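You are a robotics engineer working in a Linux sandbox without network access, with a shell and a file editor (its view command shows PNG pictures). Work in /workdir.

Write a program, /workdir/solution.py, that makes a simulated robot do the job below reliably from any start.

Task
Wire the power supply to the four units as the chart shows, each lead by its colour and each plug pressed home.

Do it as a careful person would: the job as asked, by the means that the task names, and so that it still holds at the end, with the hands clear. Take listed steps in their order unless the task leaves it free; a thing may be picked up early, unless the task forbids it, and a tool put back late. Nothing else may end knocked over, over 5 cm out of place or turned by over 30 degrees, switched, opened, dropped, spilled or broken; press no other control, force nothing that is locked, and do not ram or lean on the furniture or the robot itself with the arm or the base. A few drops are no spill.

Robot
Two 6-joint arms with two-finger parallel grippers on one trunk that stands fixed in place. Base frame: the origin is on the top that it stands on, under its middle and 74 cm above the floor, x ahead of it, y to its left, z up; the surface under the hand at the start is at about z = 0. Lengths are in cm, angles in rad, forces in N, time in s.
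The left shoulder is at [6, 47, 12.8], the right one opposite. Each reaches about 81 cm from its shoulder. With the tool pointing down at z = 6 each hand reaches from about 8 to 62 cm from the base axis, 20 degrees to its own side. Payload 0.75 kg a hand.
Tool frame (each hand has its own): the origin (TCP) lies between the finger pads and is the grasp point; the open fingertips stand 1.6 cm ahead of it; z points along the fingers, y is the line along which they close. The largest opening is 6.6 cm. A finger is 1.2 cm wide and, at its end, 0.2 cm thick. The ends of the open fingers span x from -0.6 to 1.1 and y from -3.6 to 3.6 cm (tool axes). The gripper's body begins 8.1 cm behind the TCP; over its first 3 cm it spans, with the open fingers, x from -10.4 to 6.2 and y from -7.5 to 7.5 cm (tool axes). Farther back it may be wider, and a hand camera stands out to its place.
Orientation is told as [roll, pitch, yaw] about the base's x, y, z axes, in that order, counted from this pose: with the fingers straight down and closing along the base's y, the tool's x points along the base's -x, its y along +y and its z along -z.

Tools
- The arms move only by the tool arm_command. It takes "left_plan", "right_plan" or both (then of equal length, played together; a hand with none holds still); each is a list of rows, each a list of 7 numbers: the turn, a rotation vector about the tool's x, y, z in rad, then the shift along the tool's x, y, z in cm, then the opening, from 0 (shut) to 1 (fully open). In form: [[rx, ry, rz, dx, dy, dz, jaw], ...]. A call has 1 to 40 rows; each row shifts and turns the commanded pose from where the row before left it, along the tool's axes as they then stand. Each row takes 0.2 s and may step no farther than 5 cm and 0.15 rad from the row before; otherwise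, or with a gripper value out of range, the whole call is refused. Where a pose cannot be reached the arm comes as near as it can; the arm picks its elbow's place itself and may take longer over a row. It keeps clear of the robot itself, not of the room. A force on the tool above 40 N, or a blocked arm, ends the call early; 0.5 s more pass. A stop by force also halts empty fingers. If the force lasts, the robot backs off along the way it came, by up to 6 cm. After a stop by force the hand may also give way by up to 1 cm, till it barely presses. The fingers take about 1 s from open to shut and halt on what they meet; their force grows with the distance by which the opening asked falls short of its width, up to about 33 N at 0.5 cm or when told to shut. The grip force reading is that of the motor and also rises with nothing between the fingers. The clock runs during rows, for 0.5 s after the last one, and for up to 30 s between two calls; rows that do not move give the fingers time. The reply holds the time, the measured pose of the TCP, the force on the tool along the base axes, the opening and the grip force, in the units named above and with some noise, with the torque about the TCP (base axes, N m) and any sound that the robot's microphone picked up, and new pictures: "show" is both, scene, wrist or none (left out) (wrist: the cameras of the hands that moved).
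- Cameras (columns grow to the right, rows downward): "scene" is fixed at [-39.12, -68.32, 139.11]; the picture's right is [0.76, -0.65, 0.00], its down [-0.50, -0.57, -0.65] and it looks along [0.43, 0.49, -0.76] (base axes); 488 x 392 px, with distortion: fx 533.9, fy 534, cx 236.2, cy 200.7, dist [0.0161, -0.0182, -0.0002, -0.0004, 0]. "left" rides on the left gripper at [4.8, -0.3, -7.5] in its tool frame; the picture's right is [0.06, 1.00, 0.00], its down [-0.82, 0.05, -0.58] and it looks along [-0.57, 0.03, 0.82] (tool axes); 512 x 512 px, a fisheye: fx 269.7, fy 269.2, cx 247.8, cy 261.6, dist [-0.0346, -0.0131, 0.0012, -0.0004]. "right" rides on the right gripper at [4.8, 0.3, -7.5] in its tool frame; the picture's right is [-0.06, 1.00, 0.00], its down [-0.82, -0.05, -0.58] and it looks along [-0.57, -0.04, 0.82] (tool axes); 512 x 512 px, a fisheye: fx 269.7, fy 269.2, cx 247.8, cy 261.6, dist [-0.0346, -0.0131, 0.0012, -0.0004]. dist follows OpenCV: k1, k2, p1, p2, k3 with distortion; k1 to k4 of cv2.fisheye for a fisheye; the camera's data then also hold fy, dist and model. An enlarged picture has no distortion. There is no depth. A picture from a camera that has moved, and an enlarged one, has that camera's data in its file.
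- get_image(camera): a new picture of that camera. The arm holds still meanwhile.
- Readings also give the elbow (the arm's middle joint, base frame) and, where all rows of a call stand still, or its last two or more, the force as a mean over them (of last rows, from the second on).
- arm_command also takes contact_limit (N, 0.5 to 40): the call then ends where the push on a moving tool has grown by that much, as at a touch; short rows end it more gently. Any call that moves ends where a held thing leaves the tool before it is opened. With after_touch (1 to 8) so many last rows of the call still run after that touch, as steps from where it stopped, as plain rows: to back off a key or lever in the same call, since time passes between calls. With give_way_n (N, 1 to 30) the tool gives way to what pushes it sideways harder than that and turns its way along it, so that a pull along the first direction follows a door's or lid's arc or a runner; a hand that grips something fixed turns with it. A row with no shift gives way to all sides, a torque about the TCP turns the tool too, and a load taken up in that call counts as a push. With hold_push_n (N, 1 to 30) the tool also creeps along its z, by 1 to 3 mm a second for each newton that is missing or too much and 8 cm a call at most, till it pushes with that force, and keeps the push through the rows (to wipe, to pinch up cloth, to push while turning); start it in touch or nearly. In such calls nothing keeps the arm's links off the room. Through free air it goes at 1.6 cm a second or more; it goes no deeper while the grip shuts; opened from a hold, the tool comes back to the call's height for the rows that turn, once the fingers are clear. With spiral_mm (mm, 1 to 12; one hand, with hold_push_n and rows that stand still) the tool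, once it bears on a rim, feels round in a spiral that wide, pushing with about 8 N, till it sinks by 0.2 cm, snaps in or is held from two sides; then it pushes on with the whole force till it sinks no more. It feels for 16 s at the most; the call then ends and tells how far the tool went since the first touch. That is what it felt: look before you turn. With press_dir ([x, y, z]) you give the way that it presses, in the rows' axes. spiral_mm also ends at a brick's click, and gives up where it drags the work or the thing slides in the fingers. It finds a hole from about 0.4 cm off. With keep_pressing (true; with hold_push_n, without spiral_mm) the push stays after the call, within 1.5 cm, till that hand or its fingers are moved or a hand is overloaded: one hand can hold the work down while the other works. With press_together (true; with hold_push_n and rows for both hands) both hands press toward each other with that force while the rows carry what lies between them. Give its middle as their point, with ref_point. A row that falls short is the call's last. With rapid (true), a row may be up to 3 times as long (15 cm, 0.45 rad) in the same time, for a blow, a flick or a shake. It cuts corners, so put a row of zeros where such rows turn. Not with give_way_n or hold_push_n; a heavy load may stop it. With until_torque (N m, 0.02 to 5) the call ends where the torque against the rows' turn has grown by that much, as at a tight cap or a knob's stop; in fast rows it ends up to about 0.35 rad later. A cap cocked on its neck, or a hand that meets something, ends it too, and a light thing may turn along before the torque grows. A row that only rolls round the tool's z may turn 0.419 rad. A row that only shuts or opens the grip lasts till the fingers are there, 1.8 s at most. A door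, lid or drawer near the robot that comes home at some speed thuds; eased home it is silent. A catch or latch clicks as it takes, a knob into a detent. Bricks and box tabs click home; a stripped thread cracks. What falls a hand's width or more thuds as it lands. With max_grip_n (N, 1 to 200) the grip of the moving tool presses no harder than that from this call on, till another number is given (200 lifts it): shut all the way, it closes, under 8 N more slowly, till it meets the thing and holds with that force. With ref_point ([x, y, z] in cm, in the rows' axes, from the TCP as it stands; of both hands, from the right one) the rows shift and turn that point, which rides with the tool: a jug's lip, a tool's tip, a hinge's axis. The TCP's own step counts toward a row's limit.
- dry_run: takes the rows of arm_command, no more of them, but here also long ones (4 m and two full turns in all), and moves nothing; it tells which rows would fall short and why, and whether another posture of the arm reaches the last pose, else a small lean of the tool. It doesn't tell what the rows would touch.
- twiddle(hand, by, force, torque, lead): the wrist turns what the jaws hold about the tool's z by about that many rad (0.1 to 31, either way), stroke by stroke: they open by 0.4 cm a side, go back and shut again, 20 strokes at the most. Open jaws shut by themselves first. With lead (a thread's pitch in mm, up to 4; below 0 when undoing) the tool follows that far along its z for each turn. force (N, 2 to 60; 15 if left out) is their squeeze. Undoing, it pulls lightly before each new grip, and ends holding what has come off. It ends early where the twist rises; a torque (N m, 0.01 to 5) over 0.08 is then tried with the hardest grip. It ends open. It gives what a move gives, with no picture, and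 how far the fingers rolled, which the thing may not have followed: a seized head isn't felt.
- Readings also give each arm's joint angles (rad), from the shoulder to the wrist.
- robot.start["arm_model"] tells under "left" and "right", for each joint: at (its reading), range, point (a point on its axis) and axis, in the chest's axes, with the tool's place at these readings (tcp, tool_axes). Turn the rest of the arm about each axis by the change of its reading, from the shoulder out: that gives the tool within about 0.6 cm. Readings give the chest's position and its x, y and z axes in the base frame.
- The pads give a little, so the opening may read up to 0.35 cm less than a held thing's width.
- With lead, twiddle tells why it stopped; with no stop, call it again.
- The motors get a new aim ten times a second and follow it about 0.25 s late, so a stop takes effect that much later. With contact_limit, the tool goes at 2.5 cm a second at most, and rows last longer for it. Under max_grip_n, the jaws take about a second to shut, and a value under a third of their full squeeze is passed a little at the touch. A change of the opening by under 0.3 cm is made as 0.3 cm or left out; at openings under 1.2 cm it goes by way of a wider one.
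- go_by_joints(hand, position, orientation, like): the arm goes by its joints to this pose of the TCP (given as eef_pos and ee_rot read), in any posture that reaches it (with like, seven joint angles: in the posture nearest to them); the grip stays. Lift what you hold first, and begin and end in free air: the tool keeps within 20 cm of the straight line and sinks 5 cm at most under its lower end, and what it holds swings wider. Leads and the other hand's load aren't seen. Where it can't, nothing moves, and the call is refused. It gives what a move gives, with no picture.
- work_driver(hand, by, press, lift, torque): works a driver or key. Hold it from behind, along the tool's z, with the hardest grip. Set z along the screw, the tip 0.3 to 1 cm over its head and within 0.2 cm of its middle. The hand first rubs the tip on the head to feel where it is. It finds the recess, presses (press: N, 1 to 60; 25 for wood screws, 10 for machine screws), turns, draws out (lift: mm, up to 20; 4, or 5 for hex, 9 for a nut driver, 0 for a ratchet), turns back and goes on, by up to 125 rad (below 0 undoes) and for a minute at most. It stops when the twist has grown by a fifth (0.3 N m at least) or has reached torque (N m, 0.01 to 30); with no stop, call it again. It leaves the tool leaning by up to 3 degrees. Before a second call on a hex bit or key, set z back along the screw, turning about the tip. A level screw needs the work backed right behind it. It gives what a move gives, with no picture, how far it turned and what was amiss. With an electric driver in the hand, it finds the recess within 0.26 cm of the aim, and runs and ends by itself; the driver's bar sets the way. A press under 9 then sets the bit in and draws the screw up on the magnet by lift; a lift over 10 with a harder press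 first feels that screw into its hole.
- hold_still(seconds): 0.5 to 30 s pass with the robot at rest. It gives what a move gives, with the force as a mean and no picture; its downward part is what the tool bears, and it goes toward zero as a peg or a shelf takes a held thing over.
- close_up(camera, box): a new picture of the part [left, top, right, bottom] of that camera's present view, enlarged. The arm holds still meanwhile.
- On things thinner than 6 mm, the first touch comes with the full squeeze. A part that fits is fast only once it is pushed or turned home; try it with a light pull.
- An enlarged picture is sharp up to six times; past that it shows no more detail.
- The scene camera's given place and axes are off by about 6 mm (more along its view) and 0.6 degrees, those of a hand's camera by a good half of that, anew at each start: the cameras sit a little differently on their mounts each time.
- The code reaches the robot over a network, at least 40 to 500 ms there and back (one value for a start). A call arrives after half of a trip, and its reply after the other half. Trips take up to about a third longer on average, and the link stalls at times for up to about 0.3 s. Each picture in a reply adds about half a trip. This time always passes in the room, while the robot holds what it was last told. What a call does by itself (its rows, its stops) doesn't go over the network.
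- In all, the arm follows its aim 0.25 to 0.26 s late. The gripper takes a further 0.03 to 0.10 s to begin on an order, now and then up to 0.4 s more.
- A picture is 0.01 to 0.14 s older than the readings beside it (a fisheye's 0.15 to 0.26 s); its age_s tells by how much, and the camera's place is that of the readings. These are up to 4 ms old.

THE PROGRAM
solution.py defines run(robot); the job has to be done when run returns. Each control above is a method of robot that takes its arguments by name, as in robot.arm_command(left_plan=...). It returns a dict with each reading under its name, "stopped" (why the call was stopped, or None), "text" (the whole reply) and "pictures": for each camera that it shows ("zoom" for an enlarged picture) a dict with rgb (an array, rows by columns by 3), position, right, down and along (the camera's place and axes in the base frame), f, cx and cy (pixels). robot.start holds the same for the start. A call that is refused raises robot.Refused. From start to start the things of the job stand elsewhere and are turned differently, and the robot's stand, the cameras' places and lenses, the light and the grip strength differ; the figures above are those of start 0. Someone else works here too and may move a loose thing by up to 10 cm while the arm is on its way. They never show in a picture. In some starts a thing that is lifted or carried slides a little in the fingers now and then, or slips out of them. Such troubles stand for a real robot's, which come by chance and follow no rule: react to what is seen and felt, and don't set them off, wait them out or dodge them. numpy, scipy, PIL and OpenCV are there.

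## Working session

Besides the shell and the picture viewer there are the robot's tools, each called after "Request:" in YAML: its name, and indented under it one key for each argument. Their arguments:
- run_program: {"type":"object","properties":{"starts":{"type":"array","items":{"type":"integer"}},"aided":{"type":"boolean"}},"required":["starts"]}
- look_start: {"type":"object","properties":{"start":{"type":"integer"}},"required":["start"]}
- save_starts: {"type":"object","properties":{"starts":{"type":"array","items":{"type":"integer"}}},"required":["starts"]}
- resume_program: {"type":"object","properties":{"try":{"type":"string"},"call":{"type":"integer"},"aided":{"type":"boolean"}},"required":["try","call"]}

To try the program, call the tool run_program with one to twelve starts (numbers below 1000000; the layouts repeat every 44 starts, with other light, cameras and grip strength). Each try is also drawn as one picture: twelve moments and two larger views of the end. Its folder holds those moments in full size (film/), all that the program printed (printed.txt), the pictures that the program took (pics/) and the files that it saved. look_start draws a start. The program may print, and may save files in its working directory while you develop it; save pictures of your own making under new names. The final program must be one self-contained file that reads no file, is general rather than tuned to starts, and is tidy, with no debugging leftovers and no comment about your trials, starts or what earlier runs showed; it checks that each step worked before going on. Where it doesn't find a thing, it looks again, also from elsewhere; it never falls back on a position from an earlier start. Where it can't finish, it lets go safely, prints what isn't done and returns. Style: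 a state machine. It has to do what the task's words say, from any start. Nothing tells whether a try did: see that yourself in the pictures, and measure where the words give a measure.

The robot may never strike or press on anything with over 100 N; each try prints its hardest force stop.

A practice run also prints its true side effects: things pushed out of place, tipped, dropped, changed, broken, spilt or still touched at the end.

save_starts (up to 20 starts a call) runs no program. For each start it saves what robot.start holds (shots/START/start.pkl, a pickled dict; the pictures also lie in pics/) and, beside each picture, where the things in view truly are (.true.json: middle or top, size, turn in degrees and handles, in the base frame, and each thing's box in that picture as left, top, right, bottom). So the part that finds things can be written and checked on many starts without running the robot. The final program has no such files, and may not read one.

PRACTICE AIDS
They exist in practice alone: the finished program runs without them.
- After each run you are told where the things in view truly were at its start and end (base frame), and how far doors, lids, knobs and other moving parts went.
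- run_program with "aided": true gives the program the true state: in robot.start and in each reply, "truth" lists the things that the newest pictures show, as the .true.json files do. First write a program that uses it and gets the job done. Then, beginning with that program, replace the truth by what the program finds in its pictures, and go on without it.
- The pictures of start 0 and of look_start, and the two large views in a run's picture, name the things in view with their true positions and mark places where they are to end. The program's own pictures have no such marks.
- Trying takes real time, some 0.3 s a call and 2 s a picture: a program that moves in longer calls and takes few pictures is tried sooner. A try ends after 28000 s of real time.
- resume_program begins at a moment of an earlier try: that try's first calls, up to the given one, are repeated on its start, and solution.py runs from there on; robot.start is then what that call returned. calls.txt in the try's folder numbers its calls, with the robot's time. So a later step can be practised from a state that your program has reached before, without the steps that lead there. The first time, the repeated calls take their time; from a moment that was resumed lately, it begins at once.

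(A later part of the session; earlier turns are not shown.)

```bash
cd /workdir && cat src/65_planner.py
```

```text
# ---------------------------------------------------------------- planning for one arm

# A grasp's angle lies between the fingers and the plug's pin, which then points to the camera's side.
SEATING_ANGLES = rad([28, 36, 44, 52, 58, 64])
CARRYING_ANGLES = rad([40, 52, 70, 90, 105, -70, -90, -105])
NARROW_OPENING, PINCH_OPENING, FULL_OPENING = 1.9, 2.6, 6.6
FINGERTIP, APPROACH, BACK_OFF, RELIEF_GRIP, HOVER, TETHER = 1.6, 7.0, 4.0, -1.93, 3.7, 20.0
Grasp = namedtuple("Grasp", "cost pose angle opening")


def by_cost(option):
    return option[0]


def stacked(poses):
    return np.array([pose.R for pose in poses]), np.array([pose.p for pose in poses])


def grasp_pose(plug, closing, angle, opening=PINCH_OPENING):
    """The tool round the plug, closing about along the given line, as deep as what it rests on lets it go."""
    y = unit(closing - (closing @ plug.axis) * plug.axis)
    if abs(plug.axis[2]) < 0.6 and abs(y[2]) < 0.2:
        flat = unit(np.cross(UP, plug.axis))
        y = flat * np.sign(flat @ y)
    z = np.cos(angle) * plug.axis + np.sin(angle) * np.cross(plug.axis, y)
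    R = np.column_stack([np.cross(y, z), y, z])
    middle = plug.at(-0.15)
    lowest = middle[2] - plug.floor + min(-0.6 * R[2, 0], 0.8 * R[2, 0]) - abs(y[2]) * opening / 2
    depth = np.clip((lowest + 0.1) / max(-z[2], 0.1), 0.0, 0.55)
    return Pose(R, middle - (FINGERTIP - depth) * z)


def lying_grasp(angle):
    """The grasp of a plug that lies on the table at the origin, pointing along x, and that plug as it is held."""
    plug = Plug(BODY_RADIUS * UP, [1, 0, 0])
    pose = grasp_pose(plug, np.array([0, -np.sign(angle), 0]), angle)
    return pose, plug.moved(pose.inverse())


def grasp_angle(held):
    return np.arctan2(held.axis[0], held.axis[2])


def bite(held):
    """How far the fingertips' corners reach beyond the held plug's axis."""
    onward = np.sign(held.axis[0]) * np.cross(held.axis, [0.0, 1.0, 0.0])
    return np.max((FINGER_HULL[:2] - held.centre) @ onward)


def held_by_relief(angle):
    """The plug in the tool's frame with the fingertips round its strain relief, where they bear on its shoulder."""
    axis = np.array([np.sin(angle), 0.0, np.cos(angle)])
    return Plug(np.array([0.45, 0.0, 1.3]) - RELIEF_GRIP * axis, axis)


def seating_pose(held, plug, turned):
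    """The tool's pose, near the axes turned, that puts the held plug (tool frame) where plug is."""
    R = turn_onto(turned @ held.axis, plug.axis) @ turned
    return Pose(R, plug.centre - R @ held.centre)


def cord_side(R):
    """The level direction in which the cord leaves a hand that holds a plug with its pin to the camera's side."""
    return unit(np.cross(R[..., 1], UP))


def winding_cost(angle):
    """A cord that is drawn this far round from the cord's side wraps the fingers and hides the pin."""
    return np.clip((np.abs(angle) - rad(60)) / rad(40), 0, 4) ** 2


def carrying_cost(anchor, start, start_side, end, end_side):
    """The cost of the winding that a cord tied at anchor gets on the direct way from start to end."""
    swing = wrapped(heading_of(anchor - end) - heading_of(anchor - start))
    wound = wrapped(heading_of(anchor - start) - heading_of(start_side)) + swing \
        - wrapped(heading_of(end_side) - heading_of(start_side))
    return winding_cost(wound) + 0.3 * winding_cost(swing)


def tether_cost(anchor, R, p, held):
    """The cost of a way for a plug whose cord ends at anchor.

    An anchor above the base's top is a seated plug, which must not be pulled at. Its cord stands in an arch, which
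    the gripper's rail would pick up if the hand turned low down."""
    seated, stretch = anchor[2] > TOP + 2, norm(p + R @ held.at(RELIEF_END) - anchor, axis=1)
    if seated and stretch.max() > max(TETHER + 3, stretch[0] + 0.5):
        return np.inf
    sides = np.unwrap(heading_of(held.axis[0] * cord_side(R)))
    wound = np.unwrap(wrapped(heading_of(anchor - p) - sides))
    return np.clip(stretch - TETHER + 1, 0, None).sum() + winding_cost(wound).max() \
        + seated * np.abs(np.diff(sides)) @ np.clip((anchor[2] + 10 - p[1:, 2]) / 5, 0, 1.5)


class Planner:
    """Rates tool poses and ways between them for one arm; the lower a cost the better, inf is impossible."""

    def __init__(self, room, kinematics):
        self.room, self.kinematics = room, kinematics

    def slack(self, R, p):
        """How far the arm is from being stretched, from a joint's end and from a straight wrist; 1 is ample."""
        q, _, _, spare = self.kinematics.solve(R, p)
        to_limit = np.minimum(q - self.kinematics.low, self.kinematics.high - q).min(axis=-1)
        return np.stack([(spare - 1.2) / 6.5, (to_limit - 0.06) / 0.35, (q[..., 4] - 0.15) / 0.45], axis=-1)

    def strain(self, R, p):
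        slack = self.slack(R, p)
        return np.where(slack.min(axis=-1) > 0.1, 1.5 * np.sum(np.clip(1 - slack, 0, 1) ** 2, axis=-1), np.inf)

    def _balls(self, R, p, opening, held):
        balls = hand_balls(opening, held)
        _, elbow, wrist, _ = self.kinematics.solve(R, p)
        forearm = wrist[:, None] + np.array([0.2, 0.4, 0.6, 0.8])[:, None] * (elbow - wrist)[:, None]
        centres = np.concatenate([p[:, None] + np.einsum("nij,bj->nbi", R, balls[:, :3]), forearm], axis=1)
        return centres, np.r_[balls[:, 3], [FOREARM_RADIUS] * 4]

    def clearance(self, R, p, opening, held=None, but=None):
        """How far the hand stays from hard things; the fingers' ends alone may reach the table or the base's top."""
        centres, radii = self._balls(R, p, opening, held)
        centres[..., 2] += np.where(radii < 1.0, np.where(centres[..., 2] > TOP - 0.3, 0.7, 0.0), 0.0)
        above = centres[..., 2] + np.where(radii < 1.0, 1.0, 0.0)
        return (np.minimum(self.room.distance(centres, but), above) - radii).min(axis=1)

    def drop(self, pose, opening, held):
        """How far the hand can sink from pose before it or the held plug meets something."""
        depths = np.arange(0.0, pose.p[2] + 1, 0.5)
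        gaps = self.clearance(*stacked([pose.shifted(-depth * UP) for depth in depths]), opening, held)
        return depths[np.argmax(gaps < 1.5)]

    def brushing(self, R, p, opening, cords):
        """Roughly how many cm of the cords the hand would push aside."""
        raised = np.concatenate([cord[cord[:, 2] > 1.5] for cord in cords] + [np.zeros((0, 3))])
        if not len(raised):
            return np.zeros(len(p))
        centres, radii = self._balls(R, p, opening, None)
        gaps = (cdist(centres.reshape(-1, 3), raised).reshape(len(p), -1, len(raised)) - radii[:, None]).min(axis=1)
        return np.clip(1 - gaps / 2, 0, 1.5).sum(axis=1)

    def cost(self, R, p, opening=PINCH_OPENING, cords=(), but=None, room=0.25):
        total = self.strain(R, p)
        able = np.isfinite(total)
        if able.any():
            spare = self.clearance(R[able], p[able], opening, but=but) - room
            total[able] += np.where(spare > 0, 1 / (0.3 + np.clip(spare, 0, 3)), np.inf) \
                + 0.27 * self.brushing(R[able], p[able], opening, cords)
        return total

    def allows(self, pose, opening, but=None):
        """Whether a pose that has come about unplanned will just do."""
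        R, p = stacked([pose])
        return self.slack(R, p).min() > 0 and self.clearance(R, p, opening, but=but)[0] > -0.15

    def _with_access(self, R, p, shifts, opening, cords, but):
        """The cost of poses that the hand also has to reach from the shifted ones."""
        costs = self.cost(R, p, opening, cords, but)
        for shift in shifts:
            able = np.isfinite(costs)
            if able.any():
                costs[able] += 0.3 * self.cost(R[able], (p + shift)[able], opening, cords, but)
        return costs

    def grasp_costs(self, R, p, opening=PINCH_OPENING, but=None):
        return self._with_access(R, p, (-APPROACH * R[..., 2], 5 * UP), opening, self.room.cords(), but)

    def lying_costs(self, places, headings, angle):
        """The cost of that grasp for plugs lying at the places."""
        pose, spins = lying_grasp(angle)[0], turns_about(UP, headings)
        return self.grasp_costs(spins @ pose.R, places + spins @ pose.p)

    def grasps(self, plug, angles):
        """The best grasp of the plug at each of the angles that has one."""
        flat, other = across(plug.axis)
        closings = [np.cos(a) * flat + np.sin(a) * other for a in np.arange(24) * np.pi / 12]

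        def best(angle, opening):
            poses = [grasp_pose(plug, closing, angle, opening) for closing in closings]
            R, p = stacked(poses)
            bites = np.array([bite(plug.moved(pose.inverse())) for pose in poses])
            lowest = p[:, 2] + FINGERTIP * R[:, 2, 2] - np.abs(R[:, 2, 1]) * opening / 2
            usable = (lowest > plug.floor - 0.2) & (bites > min(0.3, plug.centre[2])) & (R[:, 2, 2] < -0.35)
            costs = np.where(usable, 2 * np.abs(R[:, 2, 1]) + 10 * np.clip(0.6 - bites, 0, None), np.inf)
            if usable.any():
                costs[usable] += self.grasp_costs(R[usable], p[usable], opening, plug.centre)
            return Grasp(costs.min() + PINCH_OPENING - opening, poses[costs.argmin()], angle, opening)

        found = [min(best(angle, PINCH_OPENING), best(angle, NARROW_OPENING), key=by_cost) for angle in angles]
        return [grasp for grasp in found if np.isfinite(grasp.cost)]

    def seatings(self, number, held, partner=None):
        """Costs, axes and places of the tool, all round the socket, with the held plug pressed home.

        A plug that stands under the fingers hides the socket from the hand's camera."""
        home = self.room.home(number)
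        R = turns_about(UP, np.arange(36) * np.pi / 18) @ turn_onto(held.axis, -UP)
        p = home.centre - R @ held.centre
        cords = self.room.cords() + ([] if partner is None else [cord_between(home, self.room.home(partner))])
        costs = self._with_access(R, p, (2 * HOVER * UP, -APPROACH * R[..., 2]), PINCH_OPENING, cords, home.centre)
        for other in set(self.room.seated) - {number}:
            way = self.room.socket(number) - self.room.socket(other)
            costs += 12 * (norm(way) < 8) * np.clip(1.5 - angle_between(way, cord_side(R)) / rad(15), 0, 1)
        return costs, R, p

    def rakes(self, number, side):
        """Costs, poses and directions for drawing the fingertips over the top toward side, astride the seated plug."""
        home, options = self.room.home(number), []
        for skew, flip, pitch in itertools.product(rad([-30, -15, 0, 15, 30]), (0, np.pi), rad([-20, -10, 0, 10, 20])):
            R, way = tool_axes(heading_of(side) + skew + flip, pitch), level(heading_of(side) + skew)
            pose = Pose(R, home.at(BODY_FRONT - 0.7 * abs(pitch)) - (1.2 + abs(skew)) * way - FINGERTIP * R[:, 2])
            cost = self.grasp_costs(*stacked([pose]), PINCH_OPENING, home.centre)[0] + 4 * abs(skew) + 6 * abs(pitch)
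            options += [(cost, pose, way)] if np.isfinite(cost) else []
        return options

    def retreat(self, pose):
        """The shift that takes the open fingers off a plug: along them if it can, so that no cord stays hooked."""
        back, inward = -pose.R[:, 2], unit((self.kinematics.shoulder - pose.p) * [1, 1, 0])
        shifts = np.array([BACK_OFF * back + 0.5 * UP, 2 * back + 3 * UP, 4 * UP + inward, 3 * (UP + inward)])
        return shifts[np.argmax(np.isfinite(self.strain(np.array([pose.R] * len(shifts)), pose.p + shifts)))]

    def way_up(self, pose, opening, least):
        """The shift that lifts the hand at least so far and out from among the cords, or as far as the arm can."""
        rises = np.arange(0.0, 17.0, 2.0)
        R, p = stacked([self._raised(pose.R, pose.p, pose.p[2] + rise) for rise in rises])
        clear = (self.brushing(R, p, opening, self.room.cords()) < 1) & (rises >= least)
        return p[np.argmax(clear | np.r_[np.isinf(self.strain(R, p))[1:], True])] - pose.p

    def sidesteps(self, pose, opening, moment):
        """Free shifts that slacken a cord which hangs on the hand with that moment; the likeliest to shed it first."""
        shifts = 8 * level(np.arange(8) * np.pi / 4) - 2 * UP
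        levers, exits = np.moveaxis(HOOKS @ pose.R.T, 1, 0)
        doubts = 0.3 * self.room.slack_over(pose.p + levers) + angle_between(np.cross(levers, -UP), moment * [1, 1, 0])
        R = np.array([pose.R] * len(shifts))
        costs = (doubts + 3 * angle_between(shifts[:, None], -exits)).min(axis=1) \
            + 0.2 * sum(self.cost(R, pose.p + share * shifts, opening, room=0.0) for share in (0.5, 1))
        return shifts[np.argsort(costs)[:np.isfinite(costs).sum()]]

    def _leg(self, start, end, style):
        """Tool poses from start to end: straight, by the joints, or straight but turned as by the joints."""
        q0, q1 = (self.kinematics.solve(pose.R, pose.p)[0] for pose in (start, end))
        offset = start.offset_to(end)
        count = int(max(norm(offset[:3]) / 3, norm(offset[3:]) / 0.13,
                        0 if style == "straight" else np.abs(q1 - q0).max() / 0.13)) + 1
        shares = np.arange(1, count + 1) / count
        if style == "straight":
            return [start.nudged(offset * share) for share in shares]
        swung = [self.kinematics.forward(q0 + (q1 - q0) * share)[0] for share in shares[:-1]] + [end]
        if style == "joints":
            return swung
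        return [Pose(pose.R, start.p + offset[:3] * share) for pose, share in zip(swung, shares)]

    def _raised(self, R, p, height):
        """The pose lifted to that height, and drawn in toward the shoulder where the arm is too short for that."""
        if height <= p[2]:
            return Pose(R, p)
        p = np.array([p[0], p[1], height])
        lacking = max(0.0, 3.0 - self.kinematics.solve(R, p)[3])
        return Pose(R, p + 1.5 * lacking * unit((self.kinematics.shoulder - p) * [1, 1, 0]))

    def _ways(self, start, goal, heights, bulge):
        """Ways that rise to one of the heights, cross in a bulge and come down; the hand may turn as it rises."""
        def crossing(first):
            poses = self._leg(first, last, style)
            detours = bulge * np.sin(np.linspace(0, np.pi, len(poses) + 1)[1:])
            return [pose.shifted([detour, 0, 0]) for pose, detour in zip(poses, detours)] \
                + self._leg(last, goal, "straight")

        clear = start.shifted(4 * UP)
        for height, style in itertools.product(heights, ("straight", "turned", "joints")):
            above, last = self._raised(start.R, start.p, height), self._raised(goal.R, goal.p, height)
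            yield self._leg(start, above, "straight") + crossing(above)
            if height > clear.p[2] + 4:
                for R in (goal.R, turn_onto(start.R[:, 2], -UP) @ start.R):
                    above = self._raised(R, start.p, height)
                    yield self._leg(start, clear, "straight") + self._leg(clear, above, style) + crossing(above)

    def route(self, start, goal, opening, held=None, anchor=None, heights=(0, 12, 15, 19, 24, 30, 36), bulge=0.0):
        """The best free way from start to goal, with the held plug's cord ending at anchor; None if there is none."""
        ends = self.clearance(*stacked([start, goal]), opening, held)
        if ends[1] < -0.5:
            return None
        cords, best, least = self.room.cords(), None, np.inf
        for poses in self._ways(start, goal, heights, bulge):
            R, p = stacked([start] + poses)
            slack, steps = self.slack(R, p), np.diff(self.kinematics.solve(R, p)[0], axis=0)
            if np.any(slack < np.minimum(slack[0], 0) - 0.03) or np.abs(steps).max() > 0.45:
                continue
            needed = np.minimum(1.2, np.minimum(ends[0] + 0.1 * norm(p - start.p, axis=1),
                                                ends[1] + 0.1 * norm(p - goal.p, axis=1)) - 0.4)
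            gaps = self.clearance(R, p, opening, held)
            if np.any(gaps < needed):
                continue
            sweeps = norm(np.diff(p[:, :2], axis=0), axis=1) + 12 * norm(np.diff(R, axis=0), axis=(1, 2))
            cost = 0.1 * len(poses) + 0.06 * np.sum(np.clip(4 - gaps, 0, 4) ** 2) \
                + self.brushing(R[1:], p[1:], opening, cords) @ (0.1 + 0.15 * sweeps)
            if anchor is not None:
                cost += tether_cost(anchor, R, p, held)
            if cost < least:
                best, least = poses, cost
        if best is None and bulge < 10:
            return self.route(start, goal, opening, held, anchor, heights, bulge + 6)
        return best

    def viewpoints(self, start, target, distance, mount, taken=(), pitches=(42, 20, 0, -20)):
        """Costs and tool poses that show target from that far, unlike the sight lines taken; the handiest first."""
        sight = np.array([-np.sin(rad(18)), 0.0, np.cos(rad(18))])
        R = np.array([tool_axes(yaw, pitch) for yaw in np.arange(12) * np.pi / 6 for pitch in rad(pitches)])
        eyes = target - distance * R @ sight
        p = eyes - R @ mount.p
        now = self.kinematics.solve(start.R, start.p)[0]
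        costs = self.cost(R, p, FULL_OPENING, self.room.cords() * 3, room=2.0) \
            + 0.4 * np.abs(self.kinematics.solve(R, p)[0] - now).max(axis=1) + 0.02 * norm(p - start.p, axis=1) \
            + 3 * np.array([behind_blocks(self.room.calibration.base(), eye, target) for eye in eyes])
        for line in taken:
            costs += 6 * np.clip(1 - angle_between(target - eyes, line) / rad(35), 0, 1)
        return [(costs[k], Pose(R[k], p[k])) for k in np.argsort(costs) if np.isfinite(costs[k])]
```

```bash
cd /workdir && cat src/67_tactics.py
```

```text
# ---------------------------------------------------------------- planning for a lead

# A plug that is held this high and leans bends its cord to the lower side; the twin hangs free, this far aside.
HANG_HEIGHT, HANG_ASIDE = 31.0, 6.5
# The cord keeps that bend, so the plug comes down to its socket in the plane of its lean. The ways of doing so: the
# lean, how far from the socket the twin meets the table, and the cost.
DESCENTS = np.array([(rad(50), 24.0, 0.0), (rad(30), 24.0, 0.6), (rad(50), 20.5, 1.2)])
# The cord then draws the twin in to this distance, and swings it by this share toward the hand's cord side.
LANDING_REACH, LANDING_SWING = 17.0, 0.12
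# How low the hand can lean over the table, and the grasp's angle that this leaves a plug with.
LOWEST_ANGLE, PIVOT_ANGLE = rad(44), rad(62)
RELAY_COST, UNIT_OPENING, UNIT_GRIP_DEPTH = 3.0, 6.2, 1.2
Plan = namedtuple("Plan", "cost side plug grasp socket spot lift overhang", defaults=(None, None, None, 0.0))
Delivery = namedtuple("Delivery", "cost seat descent twin", defaults=(None, None))
Lift = namedtuple("Lift", "cost side grip tilt")


def awkwardness(angle):
    """Grasps near this angle keep the hand off the cord and give its camera a good view of pin and socket."""
    return ((angle - rad(52)) / rad(14 if angle < rad(52) else 9)) ** 2


def hanging_length(lean):
    """From the middle of a plug that leans so far from upright down to the tip of its hanging twin."""
    return CORD_LENGTH + 2 * PIN_TIP + RELIEF_END * np.cos(lean) - 6 * (1 - np.sin(lean / 2))


def descending(held, home, R, bearings, ways, share):
    """The tool's axes and places with that share of each descent still to go; R are its axes with the plug at home."""
    leans, reaches = ways[:, :1], ways[:, 1:2]
    R = Rotation.from_rotvec(share * leans * np.cross(UP, level(bearings))).as_matrix() @ R
    end = home.centre + (HOVER + 2.5) * UP
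    start = end * [1, 1, 0] + (reaches - HANG_ASIDE) * level(bearings) + hanging_length(leans) * UP
    return R, end + share * (start - end) - R @ held.centre


class Tactics:
    """Decides which arm takes which plug of a lead, and whether to a socket or first to a handier spot."""

    def __init__(self, room, colour, sockets, foot=None):
        self.room, self.colour, self.sockets, self.foot = room, colour, sockets, foot
        self.open = [number for number in sockets if number not in room.seated]
        self.kinematics = room.calibration.kinematics
        self.cleared = room.supposing(colour, [])
        self.spots, self.landings, self.delivery_costs = {}, {}, {}

    def _partner(self, number):
        return sum(self.sockets) - number

    def _crowding(self, places):
        """The cost of letting a plug lie at each of the places."""
        free = self.cleared.distance(places + BODY_RADIUS * UP)
        cost = 4 * np.clip(1 - (free - 3) / 5, 0, 1) ** 2 + 3 * np.clip(1 - self.cleared.to_cords(places) / 5, 0, 1)
        return np.where((free > 3) & self.room.on_bench(places), cost, np.inf)

    def _seatings(self, planner, number, held):
        partner = self._partner(number)
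        return planner.seatings(number, held, partner if partner in planner.room.seated else None)

    def _onward_costs(self, room, side, places, headings, angle):
        """The cost of seating a plug that lies at each of the places, once it is grasped at that angle."""
        grasp, held = lying_grasp(angle)
        numbers = [number for number in self.sockets if number not in room.seated]
        if len(numbers) == 2:
            if (side, angle) not in self.delivery_costs:
                costs = [delivery.cost for number in numbers for delivery in self.deliveries(side, grasp, held, number)]
                self.delivery_costs[side, angle] = min(costs, default=np.inf)
            return np.full(len(places), self.delivery_costs[side, angle] + awkwardness(angle))
        costs, R, p = self._seatings(Planner(room, self.kinematics[side]), numbers[0], held)
        winding = carrying_cost(room.socket(self._partner(numbers[0])), places[:, None], -level(headings)[:, None],
                                p, cord_side(R))
        return (costs + winding).min(axis=-1) + awkwardness(angle)

    def _readiness(self, room, places, headings):
        """The cost of getting a plug that lies so into a socket, straight away or by way of a relay."""
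        direct, carrying, cheapest = np.inf, 13.0, 20.0
        for side in SIDES:
            planner = Planner(room, self.kinematics[side])
            for angle in SEATING_ANGLES[2:]:
                onward = self._onward_costs(room, side, places, headings, angle)
                direct = np.minimum(direct, planner.lying_costs(places, headings, angle) + onward)
                cheapest = onward.min(initial=cheapest)
            for angle in rad([90, -90]):
                carrying = np.minimum(carrying, planner.lying_costs(places, headings, angle))
        return np.minimum(direct, carrying + 2 * RELAY_COST + cheapest)

    # ------------------------------------------------------------ straight to a socket

    def _landings(self, number):
        """The best places and headings for the twin while the first plug goes into that socket, and their costs.

        They keep the cord stretched, as a slack loop topples and drags the twin along, and allow for its straying."""
        bearings = np.arange(36) * np.pi / 18

        def ring(reach, swing=0.0):
            return self.room.socket(number) * [1, 1, 0] + reach * level(bearings + swing)

        places = ring(LANDING_REACH)
        costs = self._crowding(places) + 0.4 * np.minimum(self._crowding(ring(DESCENTS[0, 1])), 8) \
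            + sum(1.5 * np.clip(1 - self.room.to_base(ring(13.0, swing) + UP) / 3, 0, 1) for swing in (-0.4, 0, 0.4))
        free = np.isfinite(costs)
        skews = rad([-40, -20, 0, 20, 40])
        ready = self._readiness(self.room.supposing(self.colour, [], number), np.repeat(places[free], 5, axis=0),
                                (bearings[free, None] + skews).ravel())
        costs[free] += 0.6 * ready.reshape(-1, 5).mean(axis=1)
        best = np.argsort(costs)[:16]
        return places[best], bearings[best], costs[best]

    def deliveries(self, side, tool, held, number):
        """Tool poses for seating the held plug and, if its twin hangs from it, for coming down; the best first.

        A cord that leaves the supply toward the chart comes to lean on it, and keeps the twin in that corner."""
        planner = Planner(self.cleared, self.kinematics[side])
        costs, R, p = self._seatings(planner, number, held)
        if len(self.open) == 1:
            costs += carrying_cost(self.room.socket(self._partner(number)), tool.p, cord_side(tool.R), p, cord_side(R))
        if len(self.open) == 1 or np.isinf(costs.min()):
            return [Delivery(costs[k], Pose(R[k], p[k])) for k in np.argsort(costs) if np.isfinite(costs[k])]
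        if number not in self.landings:
            self.landings[number] = self._landings(number)
        costs += 7 * (number == self.sockets[0]) * (cord_side(R) @ self.room.calibration.base().R[:, 1] > 0)
        k, j, way = np.indices((len(R), len(self.landings[number][0]), len(DESCENTS))).reshape(3, -1)
        places, bearings, landing_costs = (values[j] for values in self.landings[number])
        skews = wrapped(bearings - heading_of(cord_side(R[k])))
        stages = [descending(held, self.room.home(number), R[k], bearings + LANDING_SWING * skews, DESCENTS[way], share)
                  for share in (1.0, 0.75, 0.5, 0.25, 0.0)]
        skews = (1 + LANDING_SWING) * np.abs(skews)
        stages.insert(0, (stages[0][0], stages[0][1] * [1, 1, 0] + HANG_HEIGHT * UP))
        totals = costs[k] + landing_costs + DESCENTS[way, 2] * (1 + skews) + 0.5 * skews ** 2 + winding_cost(skews)
        likely = np.argsort(totals + 0.15 * sum(planner.strain(*stage) for stage in stages))[:30]
        cords = self.cleared.cords()
        totals = totals[likely] + 0.15 * sum(planner.cost(axes[likely], at[likely], cords=cords, room=1.5)
                                             for axes, at in stages)
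        return sorted((Delivery(total, Pose(R[k[n]], p[k[n]]), [Pose(axes[n], at[n]) for axes, at in stages],
                                Plug(places[n] + BODY_RADIUS * UP, level(bearings[n])))
                       for n, total in zip(likely, totals) if np.isfinite(total)), key=by_cost)

    def _grasps(self, plugs, angles):
        for side, plug in itertools.product(SIDES, plugs):
            for grasp in Planner(self.room, self.kinematics[side]).grasps(plug, angles):
                yield side, plug, grasp

    def direct_plans(self):
        """Plans for seating a plug straight away, which takes a deep grasp."""
        plans = []
        for side, plug, grasp in self._grasps(self.room.loose[self.colour], SEATING_ANGLES):
            held = plug.moved(grasp.pose.inverse())
            for number in self.open if bite(held) > 0.48 else ():
                plans += [Plan(grasp.cost + awkwardness(grasp.angle) + delivery.cost, side, plug, grasp, number)
                          for delivery in self.deliveries(side, grasp.pose, held, number)[:1]]
        return plans

    # ------------------------------------------------------------ to another spot on the table

    def _spots(self, plug):
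        """Places and headings within the cord's easy reach, and the costs of laying the plug down so and of going on.

        A cord that runs round a foot is drawn out till it is too short for that. One that arches from a seated twin
        swings the plug into line, however it was laid, and may draw it back from a spot every time."""
        if plug in self.spots:
            return self.spots[plug]
        end = (self.room.twin(self.colour, plug) or plug).at(RELIEF_END)
        reaches = [12.0, 15.0, 18.0, 20.0] if self.foot is None else [18.0, 21.0, 24.0]
        bearings, reach = (values.ravel() for values in np.meshgrid(np.arange(24) * np.pi / 12, reaches))
        places, skews = end * [1, 1, 0] + reach[:, None] * level(bearings), rad([-75, -50, -25, 0, 25, 50, 75])
        costs = self._crowding(places) + 0.15 * np.abs(reach - 18) \
            + sum(4 * (norm(places - tried, axis=1) < 7) for tried in self.room.tried_spots)
        free = np.isfinite(costs)
        places, headings = np.repeat(places[free], len(skews), axis=0), (bearings[free, None] + skews).ravel()
        moved, turned = norm(places - plug.centre, axis=1), angle_between(level(headings), plug.axis)
        costs = (costs[free, None] + 0.5 * np.abs(skews)).ravel() + 0.04 * moved + 0.3 * turned
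        if self.foot is not None:
            detour = norm(end - self.foot) + norm(places + RELIEF_END * level(headings) - self.foot, axis=1)
            spare = np.clip(CORD_LENGTH + 2 - detour, 0, None)
            sequel = np.where(spare < 4, 1.5 * spare, np.inf)
        else:
            sequel = self._readiness(self.cleared, places, headings)
        if len(self.open) == 1:
            sequel = np.repeat(sequel.reshape(-1, len(skews)) @ [0, 0.12, 0.23, 0.3, 0.23, 0.12, 0], len(skews))
        sequel[moved < 6 if len(self.open) == 1 else (moved < 4) & (turned < 0.7)] = np.inf
        toll = RELAY_COST * (2 * len(self.room.tried_spots) + (3 if len(self.open) == 1 else 0.3))
        self.spots[plug] = places, headings, costs, sequel + toll
        return self.spots[plug]

    def resting_place(self, side, plug, angle, overhang=0.0, pivoting=False):
        """The cost of the best spot for a plug that is grasped at that angle, so far behind it, and the plug there."""
        places, headings, costs, sequel = self._spots(plug)
        planner = Planner(self.cleared, self.kinematics[side])
        if pivoting:
            sequel = self._onward_costs(self.cleared, side, places, headings, PIVOT_ANGLE) + RELAY_COST \
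                + planner.lying_costs(places, headings, LOWEST_ANGLE)
        costs = costs + sequel + planner.lying_costs(places - overhang * level(headings), headings, angle)
        for number in set(self.sockets) - set(self.open):
            costs[norm((places - self.room.socket(number))[:, :2], axis=1) > TETHER + 1.5 - 0.33 * overhang] = np.inf
        if not np.isfinite(costs).any():
            return np.inf, None
        k = np.argmin(costs)
        return costs[k], Plug(places[k] + BODY_RADIUS * UP, level(headings[k]))

    def pivoting_plans(self):
        """Plans for a second plug that is turned in the fingers, against the table, and then seated."""
        plans, plugs = [], self.room.loose[self.colour] if len(self.open) == 1 else []
        for side, plug, grasp in self._grasps(plugs, CARRYING_ANGLES[CARRYING_ANGLES > SEATING_ANGLES[-1]]):
            cost, spot = self.resting_place(side, plug, grasp.angle, pivoting=True)
            plans += [] if spot is None else [Plan(grasp.cost + cost, side, plug, grasp, self.open[0], spot)]
        return plans

    def relay_plans(self):
        plans = []
        for side, plug, grasp in self._grasps(self.room.loose[self.colour], CARRYING_ANGLES):
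            cost, spot = self.resting_place(side, plug, grasp.angle)
            plans += [] if spot is None else [Plan(grasp.cost + cost, side, plug, grasp, spot=spot)]
        return plans

    def tugging_plans(self, plug, run, usable):
        """Plans for moving the plug by its cord, which runs so from it and may be taken at the usable points."""
        plans = []
        for k in np.flatnonzero(usable[1:12]) + 1:
            piece, overhang = Plug(run[k], run[k - 1] - run[k + 1]), k - RELIEF_END
            for side, _, grasp in self._grasps([piece], CARRYING_ANGLES[1:]):
                cost, spot = self.resting_place(side, plug, grasp.angle, overhang)
                if spot is not None:
                    plans.append(Plan(grasp.cost + cost + 0.4 * k, side, plug, grasp, spot=spot, overhang=overhang))
        return plans

    # ------------------------------------------------------------ out from behind a foot

    def _lifts(self):
        """Holds on a unit that tilt the foot off the table: a front foot about the rear ones, a rear foot sideways."""
        base = self.room.calibration.base()
        x, y, _ = base.local(self.foot)
        column = np.sign(x) * COLUMNS[-1]
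        place, hinge, height = ([-column, -7.9], [x, -y, 0], 1.8) if y < 0 else ([column, -2.1], [-x, y, 0], 1.2)
        lever = np.array([x, y, 0]) - hinge
        R = turn(np.cross(lever, UP) * height / (lever @ lever))
        tilt = Pose(R, hinge - R @ hinge)
        for side, yaw, pitch in itertools.product(SIDES, rad([90, -90]), rad([-40, -20, 0, 20, 40])):
            R = tool_axes(yaw, pitch)
            grip = Pose(R, np.r_[place, TOP - UNIT_GRIP_DEPTH / 2] - (FINGERTIP - UNIT_GRIP_DEPTH / 2) * R[:, 2])
            poses = stacked([(base @ grip).shifted(height * UP) for height in (2.5, APPROACH)])
            cost = Planner(self.room, self.kinematics[side]).cost(*poses, UNIT_OPENING, self.room.cords()).sum()
            if np.isfinite(cost):
                yield Lift(cost + 2 * pitch ** 2, side, grip, tilt)

    def freeing_plans(self):
        """Plans in which one hand tilts the base while the other draws the lead out."""
        plans, lifts = [], sorted(self._lifts(), key=by_cost)
        for lift in itertools.chain(*([lift for lift in lifts if lift.side == side][:2] for side in SIDES)):
            room = self.room.beside(self.kinematics[lift.side], self.room.calibration.base() @ lift.grip)
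            plans += [plan._replace(cost=plan.cost + lift.cost, lift=lift)
                      for plan in Tactics(room, self.colour, self.sockets, self.foot).relay_plans()
                      if plan.side != lift.side]
        return plans
```

```bash
cd /workdir && cat src/40_plug.py | sed -n 1,283p
```

```text
# ---------------------------------------------------------------- plugs

# The plug's profile: places along it, counted from its middle toward the pin, and radii.
PIN = np.array([(2.27, 0.157), (2.105, 0.272), (1.345, 0.272)])
BODY = np.array([(1.345, 0.562), (1.227, 0.639), (-1.106, 0.639), (-1.33, 0.528)])
RELIEF = np.array([(-1.33, 0.392), (-2.27, 0.282)])
CORD = np.array([(-2.27, 0.18), (-3.2, 0.18)])
PIN_TIP, BODY_FRONT, BODY_REAR, RELIEF_END = PIN[0, 0], BODY[0, 0], BODY[-1, 0], RELIEF[-1, 0]
BODY_RADIUS, CORD_RADIUS, HOME_DEPTH = BODY[1, 1], CORD[0, 1], PIN_TIP - BODY_FRONT

# Balls that cover a plug's coloured parts and the start of its cord: places along it and radii.
PLUG_COVER = np.array([(0.85, 0.76), (0.3, 0.74), (-0.3, 0.74), (-0.85, 0.74), (-1.6, 0.5), (-2.1, 0.42), (-2.6, 0.32),
                       (-3.1, 0.32)])

# Where the outline is sampled: along the sides, and at angles (degrees) round each chamfered end.
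SIDE_SAMPLES = np.array([(along, BODY_RADIUS) for along in np.linspace(-1.0, 1.1, 8)]
                        + [(along, np.interp(-along, -RELIEF[:, 0], RELIEF[:, 1])) for along in (-1.75, -2.1)]
                        + [(along, PIN[1, 1]) for along in (1.75, 1.95)])
END_SAMPLES = [(PIN[0], PIN[1], (15, 35, 55, 72, 85)), (BODY[0], BODY[1], (25, 45, 62, 80)),
               (BODY[3], BODY[2], (12, 25, 45, 62)), (RELIEF[1], RELIEF[1], (40,))]


class Plug:
    """A plug's middle and the direction in which its pin points."""

    def __init__(self, centre, axis, score=0.0):
        self.centre, self.axis, self.score = np.array(centre, float), unit(axis), score

    def at(self, along):
        return self.centre + np.multiply.outer(along, self.axis)

    def moved(self, pose):
        return Plug(pose(self.centre), pose.R @ self.axis, self.score)

    def swung(self, rotvec, pivot):
        axis = turn(rotvec) @ self.axis
        return Plug(self.at(pivot) - pivot * axis, axis)

    @property
    def tip(self):
        return self.at(PIN_TIP)

    @property
    def floor(self):
        """The height of whatever the plug rests on."""
        return max(0.0, min(self.centre[2] - BODY_RADIUS, self.tip[2]))

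    def settled(self, eye):
        """A plug that seems to lie just off the table or the base's top, moved onto it along the line of sight."""
        sight, height = self.centre - eye, self.centre[2] - BODY_RADIUS
        gaps = [gap for gap in (height, height - TOP) if -0.45 < gap < 0.65 and abs(self.axis[2]) < 0.25]
        if not gaps or unit(sight)[2] > -0.3:
            return self
        return Plug(self.centre - sight * gaps[0] / sight[2], self.axis, self.score)


def plug_outline(centres, axes, eye):
    """Points on each plug's outline as seen from eye, their outward directions, and which part colour from none."""
    c, a = centres[:, None], axes[:, None]
    sight = unit(c - eye)
    facing = np.sum(sight * a, axis=2)
    side = unit(np.cross(a, sight))
    along, radii = np.vstack([SIDE_SAMPLES, SIDE_SAMPLES * [1, -1]]).T
    points, normals = [c + along[:, None] * a + radii[:, None] * side], [np.sign(radii)[:, None] * side]
    coloured = [(along < BODY_FRONT) & ((along > BODY_REAR) | (np.abs(facing) < 0.7))]
    for (end, rim), (start, radius), angles in END_SAMPLES:
        angles = rad(np.r_[angles, 180 - np.array(angles)])[:, None]
        sight = unit(c + end * a - eye)
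        ahead = np.sign(end) * unit(a - np.sum(a * sight, axis=2, keepdims=True) * sight)
        outward = np.cos(angles) * side + np.sin(angles) * ahead
        lengthwise = np.sum(outward * a, axis=2, keepdims=True)
        radial = outward - lengthwise * a
        on_face = np.abs(lengthwise * (end - start)) > norm(radial, axis=2, keepdims=True) * (radius - rim)
        points.append(c + np.where(on_face, end, start) * a + np.where(on_face, rim, radius) * unit(radial))
        normals.append(outward)
        off_middle = np.abs(np.sum((points[-1] - c) * side, axis=2))
        coloured.append((off_middle > 0.3) | (facing > -0.1) if end == BODY_FRONT else off_middle > 0.45)
    return tuple(np.concatenate(parts, axis=1) for parts in (points, normals, coloured))


def behind_blocks(base, eye, points):
    """Whether the machine base stands between eye and each point."""
    start = base.local(eye)
    way = (base.local(points) - start)[..., None, None, :] + 1e-9
    cuts = (BLOCKS + [[0.1], [-0.1]] - start) / way
    enter, leave = cuts.min(axis=-2).max(axis=-1), cuts.max(axis=-2).min(axis=-1)
    return np.any((enter < leave) & (enter > 0) & (enter < 1), axis=-1)


class Guesses:
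    """Plug poses to be refined, trusted to within swing and, at pivot, shift (a length, or three as columns)."""

    def __init__(self, plugs, shift, swing, pivot=0.0):
        self.pivot, self.places = pivot, np.array([plug.at(pivot) for plug in plugs])
        self.axes = np.array([plug.axis for plug in plugs])
        self.sideways = np.array([across(axis) for axis in self.axes])
        self.trust = np.linalg.inv(block_diag(np.dot(shift, np.eye(3)), swing, swing)).T
        self.x = np.zeros((len(plugs), 5))

    def poses(self, change=0.0):
        x = self.x + change
        axes = unit(self.axes + np.einsum("nk,nkj->nj", x[:, 3:], self.sideways))
        return self.places + x[:, :3] - self.pivot * axes, axes

    def improve(self, misses, weight):
        """One damped Gauss-Newton step; misses(centres, axes) gives a row for each guess."""
        r = misses(*self.poses())
        slope = np.stack([(misses(*self.poses(0.02 * step)) - r) / 0.02 for step in np.eye(5)], axis=2)
        prior = self.trust @ self.trust.T
        normal = np.einsum("nk,nki,nkj->nij", weight, slope, slope) + prior + np.diag([2, 2, 2, 6, 6])
        step = np.linalg.solve(normal, (np.einsum("nk,nki,nk->ni", weight, slope, r) + self.x @ prior)[..., None])
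        self.x -= step[..., 0] / np.maximum(1, np.abs(step[..., 0] / [1, 1, 1, 0.35, 0.35]).max(axis=1, keepdims=True))


def fit_edges(view, colour, guesses):
    """The guesses as they come to lie on the edges in an enlarged view, pin included, scored by their strength."""
    image = np.sqrt(cv2.GaussianBlur(view.rgb.astype(np.float32), (0, 0), 1.0) + 4)
    steps = np.arange(-12, 12.1, 0.5)
    for softness in (5, 4, 3, 2, 2, 1.5, 1.2, 1, 1, 1):
        points, normals, _ = plug_outline(*guesses.poses(), view.pose.p)
        pixels = view.pixels(points)
        normals = unit(view.pixels(points + 0.01 * normals) - pixels)
        lines = pixels[:, :, None] + steps[:, None] * normals[:, :, None]
        profiles = view.sample(image, lines.reshape(len(points), -1, 2)).reshape(*lines.shape[:3], 3)
        rise = norm(profiles[:, :, 4:] - profiles[:, :, :-4], axis=-1)
        clear = view.uncovered(colour, lines.reshape(len(points), -1, 2)).reshape(lines.shape[:3])[..., 2:-2]
        rise *= (rise >= ndimage.maximum_filter1d(rise, 7, axis=-1)) & clear \
            & np.all((lines > 0) & (lines < view.size - 1), axis=(2, 3))[..., None]
        strength = rise / (rise + 0.6) / (1 + (steps[2:-2] / (1.5 * softness)) ** 2)
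        edges = pixels + steps[2:-2][strength.argmax(axis=-1), None] * normals

        def misses(centres, axes):
            return np.sum((view.pixels(plug_outline(centres, axes, view.pose.p)[0]) - edges) * normals, axis=-1)

        guesses.improve(misses, strength.max(axis=-1) / softness ** 2)
    scores = np.where(view.uncovered(colour, pixels), strength.max(axis=-1), 0.45).mean(axis=1)
    return map(Plug, *guesses.poses(), scores)


class PlugFinder:
    """Fits the plug's shape to the patches of one colour in views of an unchanged scene, leaving out a known twin's."""

    def __init__(self, views, colour, base, twin=None):
        self.views, self.colour, self.base, self.twin = views, colour, base, twin

    def _seen(self, view, points):
        seen = view.shows(points) & view.uncovered(self.colour, view.pixels(points)) \
            & ~behind_blocks(self.base, view.pose.p, points)
        if self.twin is not None:
            balls = self.twin.at(PLUG_COVER[:, 0]) - view.pose.p
            beside = np.sum(balls ** 2, axis=1) - (unit(points - view.pose.p) @ balls.T) ** 2 > PLUG_COVER[:, 1] ** 2
            seen &= beside.all(axis=-1)
        return seen

    def without(self, twin):
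        return PlugFinder(self.views, self.colour, self.base, twin)

    def would_show(self, plug):
        return any(norm(plug.centre - view.pose.p) < 40 and self._seen(view, plug.at(np.array([-2.0, 0.0, 1.5]))).all()
                   for view in self.views)

    def _misses(self, centres, axes):
        """How far each outline point lies from the patch's edge, and the plug under the table, in expected errors."""
        misses = []
        for view in self.views:
            points = plug_outline(centres, axes, view.pose.p)[0]
            pixels = view.pixels(points)
            depth = ndimage.map_coordinates(view.colour_depth(self.colour), np.moveaxis(pixels[..., ::-1], -1, 0),
                                            order=1, mode="nearest") + 0.4
            scale = view.focal[0] / norm(points - view.pose.p, axis=2)
            misses.append(depth / np.hypot(0.6, 0.025 * scale))
        lowest = centres[:, 2:] + np.minimum(PIN_TIP * axes[:, 2:] - 0.1, -BODY_RADIUS + 0.05)
        return np.concatenate(misses + [np.minimum(lowest, 0) / 0.15], axis=1)

    def _usable(self, centres, axes):
        outlines = [plug_outline(centres, axes, view.pose.p) for view in self.views]
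        return np.concatenate([coloured & self._seen(view, points)
                               for view, (points, _, coloured) in zip(self.views, outlines)], axis=1)

    def fit(self, guesses):
        """The guess that comes to agree best with the patches."""
        for softness in (12, 10, 8, 6, 5, 4, 3, 3, 2, 2, 2, 2):
            weight = self._usable(*guesses.poses()) / (1 + (self._misses(*guesses.poses())[:, :-1] / softness) ** 2)
            guesses.improve(self._misses, np.c_[weight, np.ones(len(weight))])
        return max(map(self.rated, map(Plug, *guesses.poses())), key=lambda plug: plug.score)

    def sharpen(self, plug, shift=0.4):
        """The plug as the edges in the first view place it; the patches tell little of its lean toward the camera."""
        view = self.views[0]
        sight = unit(plug.at(BODY_FRONT) - view.pose.p)
        hinge = unit(np.cross(plug.axis, sight))
        guesses = [plug.swung(hinge * angle, BODY_FRONT).moved(Pose(p=far * sight))
                   for angle in rad(np.arange(-24, 25, 4)) for far in (-0.3, 0.0, 0.3)]
        sharp = max(fit_edges(view, self.colour, Guesses(guesses, shift, 0.3, BODY_FRONT)),
                    key=lambda fit: fit.score - 0.22 * angle_between(fit.axis, plug.axis))
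        return Plug(sharp.centre, sharp.axis, plug.score) if sharp.score > 0.36 else plug

    def held(self, guess, tool):
        """The plug between the fingers of the tool, where it may have slid or swung; None if it does not show."""
        seen = self.fit(Guesses([guess], 0.5, 0.1))
        if seen.score < 0.78:
            slid = [Plug(guess.at(slide), turn(swing * tool.R[:, 1]) @ guess.axis)
                    for slide in (-0.8, 0.0, 0.8) for swing in (-0.6, -0.3, 0.0, 0.3, 0.6)]
            seen = self.fit(Guesses(slid, 0.4, 0.3))
        off_pads = norm(seen.at(np.linspace(RELIEF_END, BODY_FRONT, 12)) - tool(1.1 * UP), axis=1).min()
        return self.sharpen(seen) if seen.score > 0.78 and off_pads < 1.2 else None

    def rated(self, plug):
        """The plug, scored 1 where its silhouette and the patches agree in full and 0 or less where they do not."""
        u, v = across(plug.axis)
        angles = np.linspace(0, 2 * np.pi, 16, endpoint=False)[:, None]
        circle = np.cos(angles) * u + np.sin(angles) * v
        grid = np.stack(np.meshgrid(*[np.linspace(-3.2, 3.2, 65)] * 2), axis=-1)
        errors, weights = [], []
        for view in self.views:
            sight = plug.centre - view.pose.p
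            plane = np.array(across(unit(sight)))
            shape = np.zeros(grid.shape[:2], np.uint8)
            for part in (BODY, RELIEF, CORD):
                rays = np.concatenate([plug.at(along) + radius * circle for along, radius in part]) - view.pose.p
                flat = (rays @ plane.T) * (sight @ sight / np.maximum(rays @ sight, 1e-3))[:, None]
                corners = np.round(np.clip(flat + 3.2, -50, 50) * 160).astype(np.int32)
                cv2.fillConvexPoly(shape, cv2.convexHull(corners), 1, shift=4)
                if part is RELIEF:
                    solid = shape.copy()
            near = cv2.dilate(solid, cv2.getStructuringElement(cv2.MORPH_ELLIPSE, (11, 11))) > 0
            points = plug.centre + grid[near] @ plane
            seen = self._seen(view, points)
            depth = (view.sample(view.colour_depth(self.colour), view.pixels(points), -9) + 0.4) \
                * norm(sight) / view.focal[0]
            inside = shape[near] > 0
            wrong = np.clip(np.where(inside, -depth - 0.04, depth) / 0.06, 0, 1) * np.where(inside, 1, 1.5)
            errors.append(wrong[seen].sum() / solid.sum())
            weights.append(np.sum(seen & inside) / solid.sum())
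        return Plug(plug.centre, plug.axis, 1 - (sum(errors) + 0.03) / (sum(weights) + 0.03))

    def _pair(self, plug):
        """Two plugs that lie against each other, if that explains the patch that this one fits but poorly."""
        side = unit(np.cross(plug.axis, UP))
        beside = [Plug(plug.at(ahead) + aside * side, level(heading))
                  for ahead in (-1, 1) for aside in (-1.5, 1.5) for heading in np.arange(8) * np.pi / 4]
        first, second = self.without(plug).fit(Guesses(beside, 1.5, 1.5)), plug
        for _ in range(2):
            guesses = [second] + [Plug(second.centre, level(heading)) for heading in np.arange(8) * np.pi / 4]
            first, second = self.without(first).fit(Guesses(guesses, 1.0, 1.0)), first
        spines = [plug.at(np.linspace(-1.0, 1.0, 5)) for plug in (first, second)]
        distinct = cdist(*spines).min() > 0.9 and any(
            self.without(second)._seen(view, spines[0]).mean() > 0.7 for view in self.views)
        return [first, second] if distinct and min(first.score, second.score) > max(0.75, plug.score) else []

    def search(self, possible):
        """All plugs that the views agree on at places that are possible, the surest first."""
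        heights = np.arange(0.65, 9.5, 0.35)
        starts = []
        for view in self.views:
            for pixel, size in zip(*view.blobs(self.colour)):
                points = np.array([view.on_plane(pixel, height) for height in heights])
                thickness = (size + 0.4) * norm(points - view.pose.p, axis=1) / view.focal[0]
                agreement = -4 * np.abs(thickness - BODY_RADIUS) - 0.02 * heights
                for other in self.views:
                    depth = other.sample(other.colour_depth(self.colour), other.pixels(points), -9)
                    agreement += self._seen(other, points) * np.clip(
                        depth * norm(points - other.pose.p, axis=1) / other.focal[0], -0.6, 0.6)
                k = np.argmax(agreement)
                if 0.38 < thickness[k] < 1.1 and possible(points[k]):
                    starts.append((agreement[k], points[k]))
        headings = np.arange(8) * np.pi / 4
        axes = [-UP] + [[np.cos(heading), np.sin(heading), -dip] for heading in headings for dip in (0, 1)]
        tried, plugs = [], []
        for _, start in sorted(starts, key=lambda pair: -pair[0]):
            if len(tried) < 8 and all(norm(start - point) > 1.1 for point in tried + [p.centre for p in plugs]):
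                tried.append(start)
                plugs.append(self.fit(Guesses([Plug(start, axis) for axis in axes], 2.0, 3.0)))
        plugs = [plug for plug in plugs if possible(plug.centre)]
        best, found = max(plugs, key=lambda plug: plug.score, default=None), []
        if best is not None and 0.3 < best.score < 0.85 and best.centre[2] < 2.5:
            plugs += self._pair(best)
        for plug in sorted(plugs, key=lambda plug: -plug.score):
            if plug.score > 0.6 and all(norm(plug.centre - other.centre) > 1.15 for other in found):
                found.append(plug)
        return found
```

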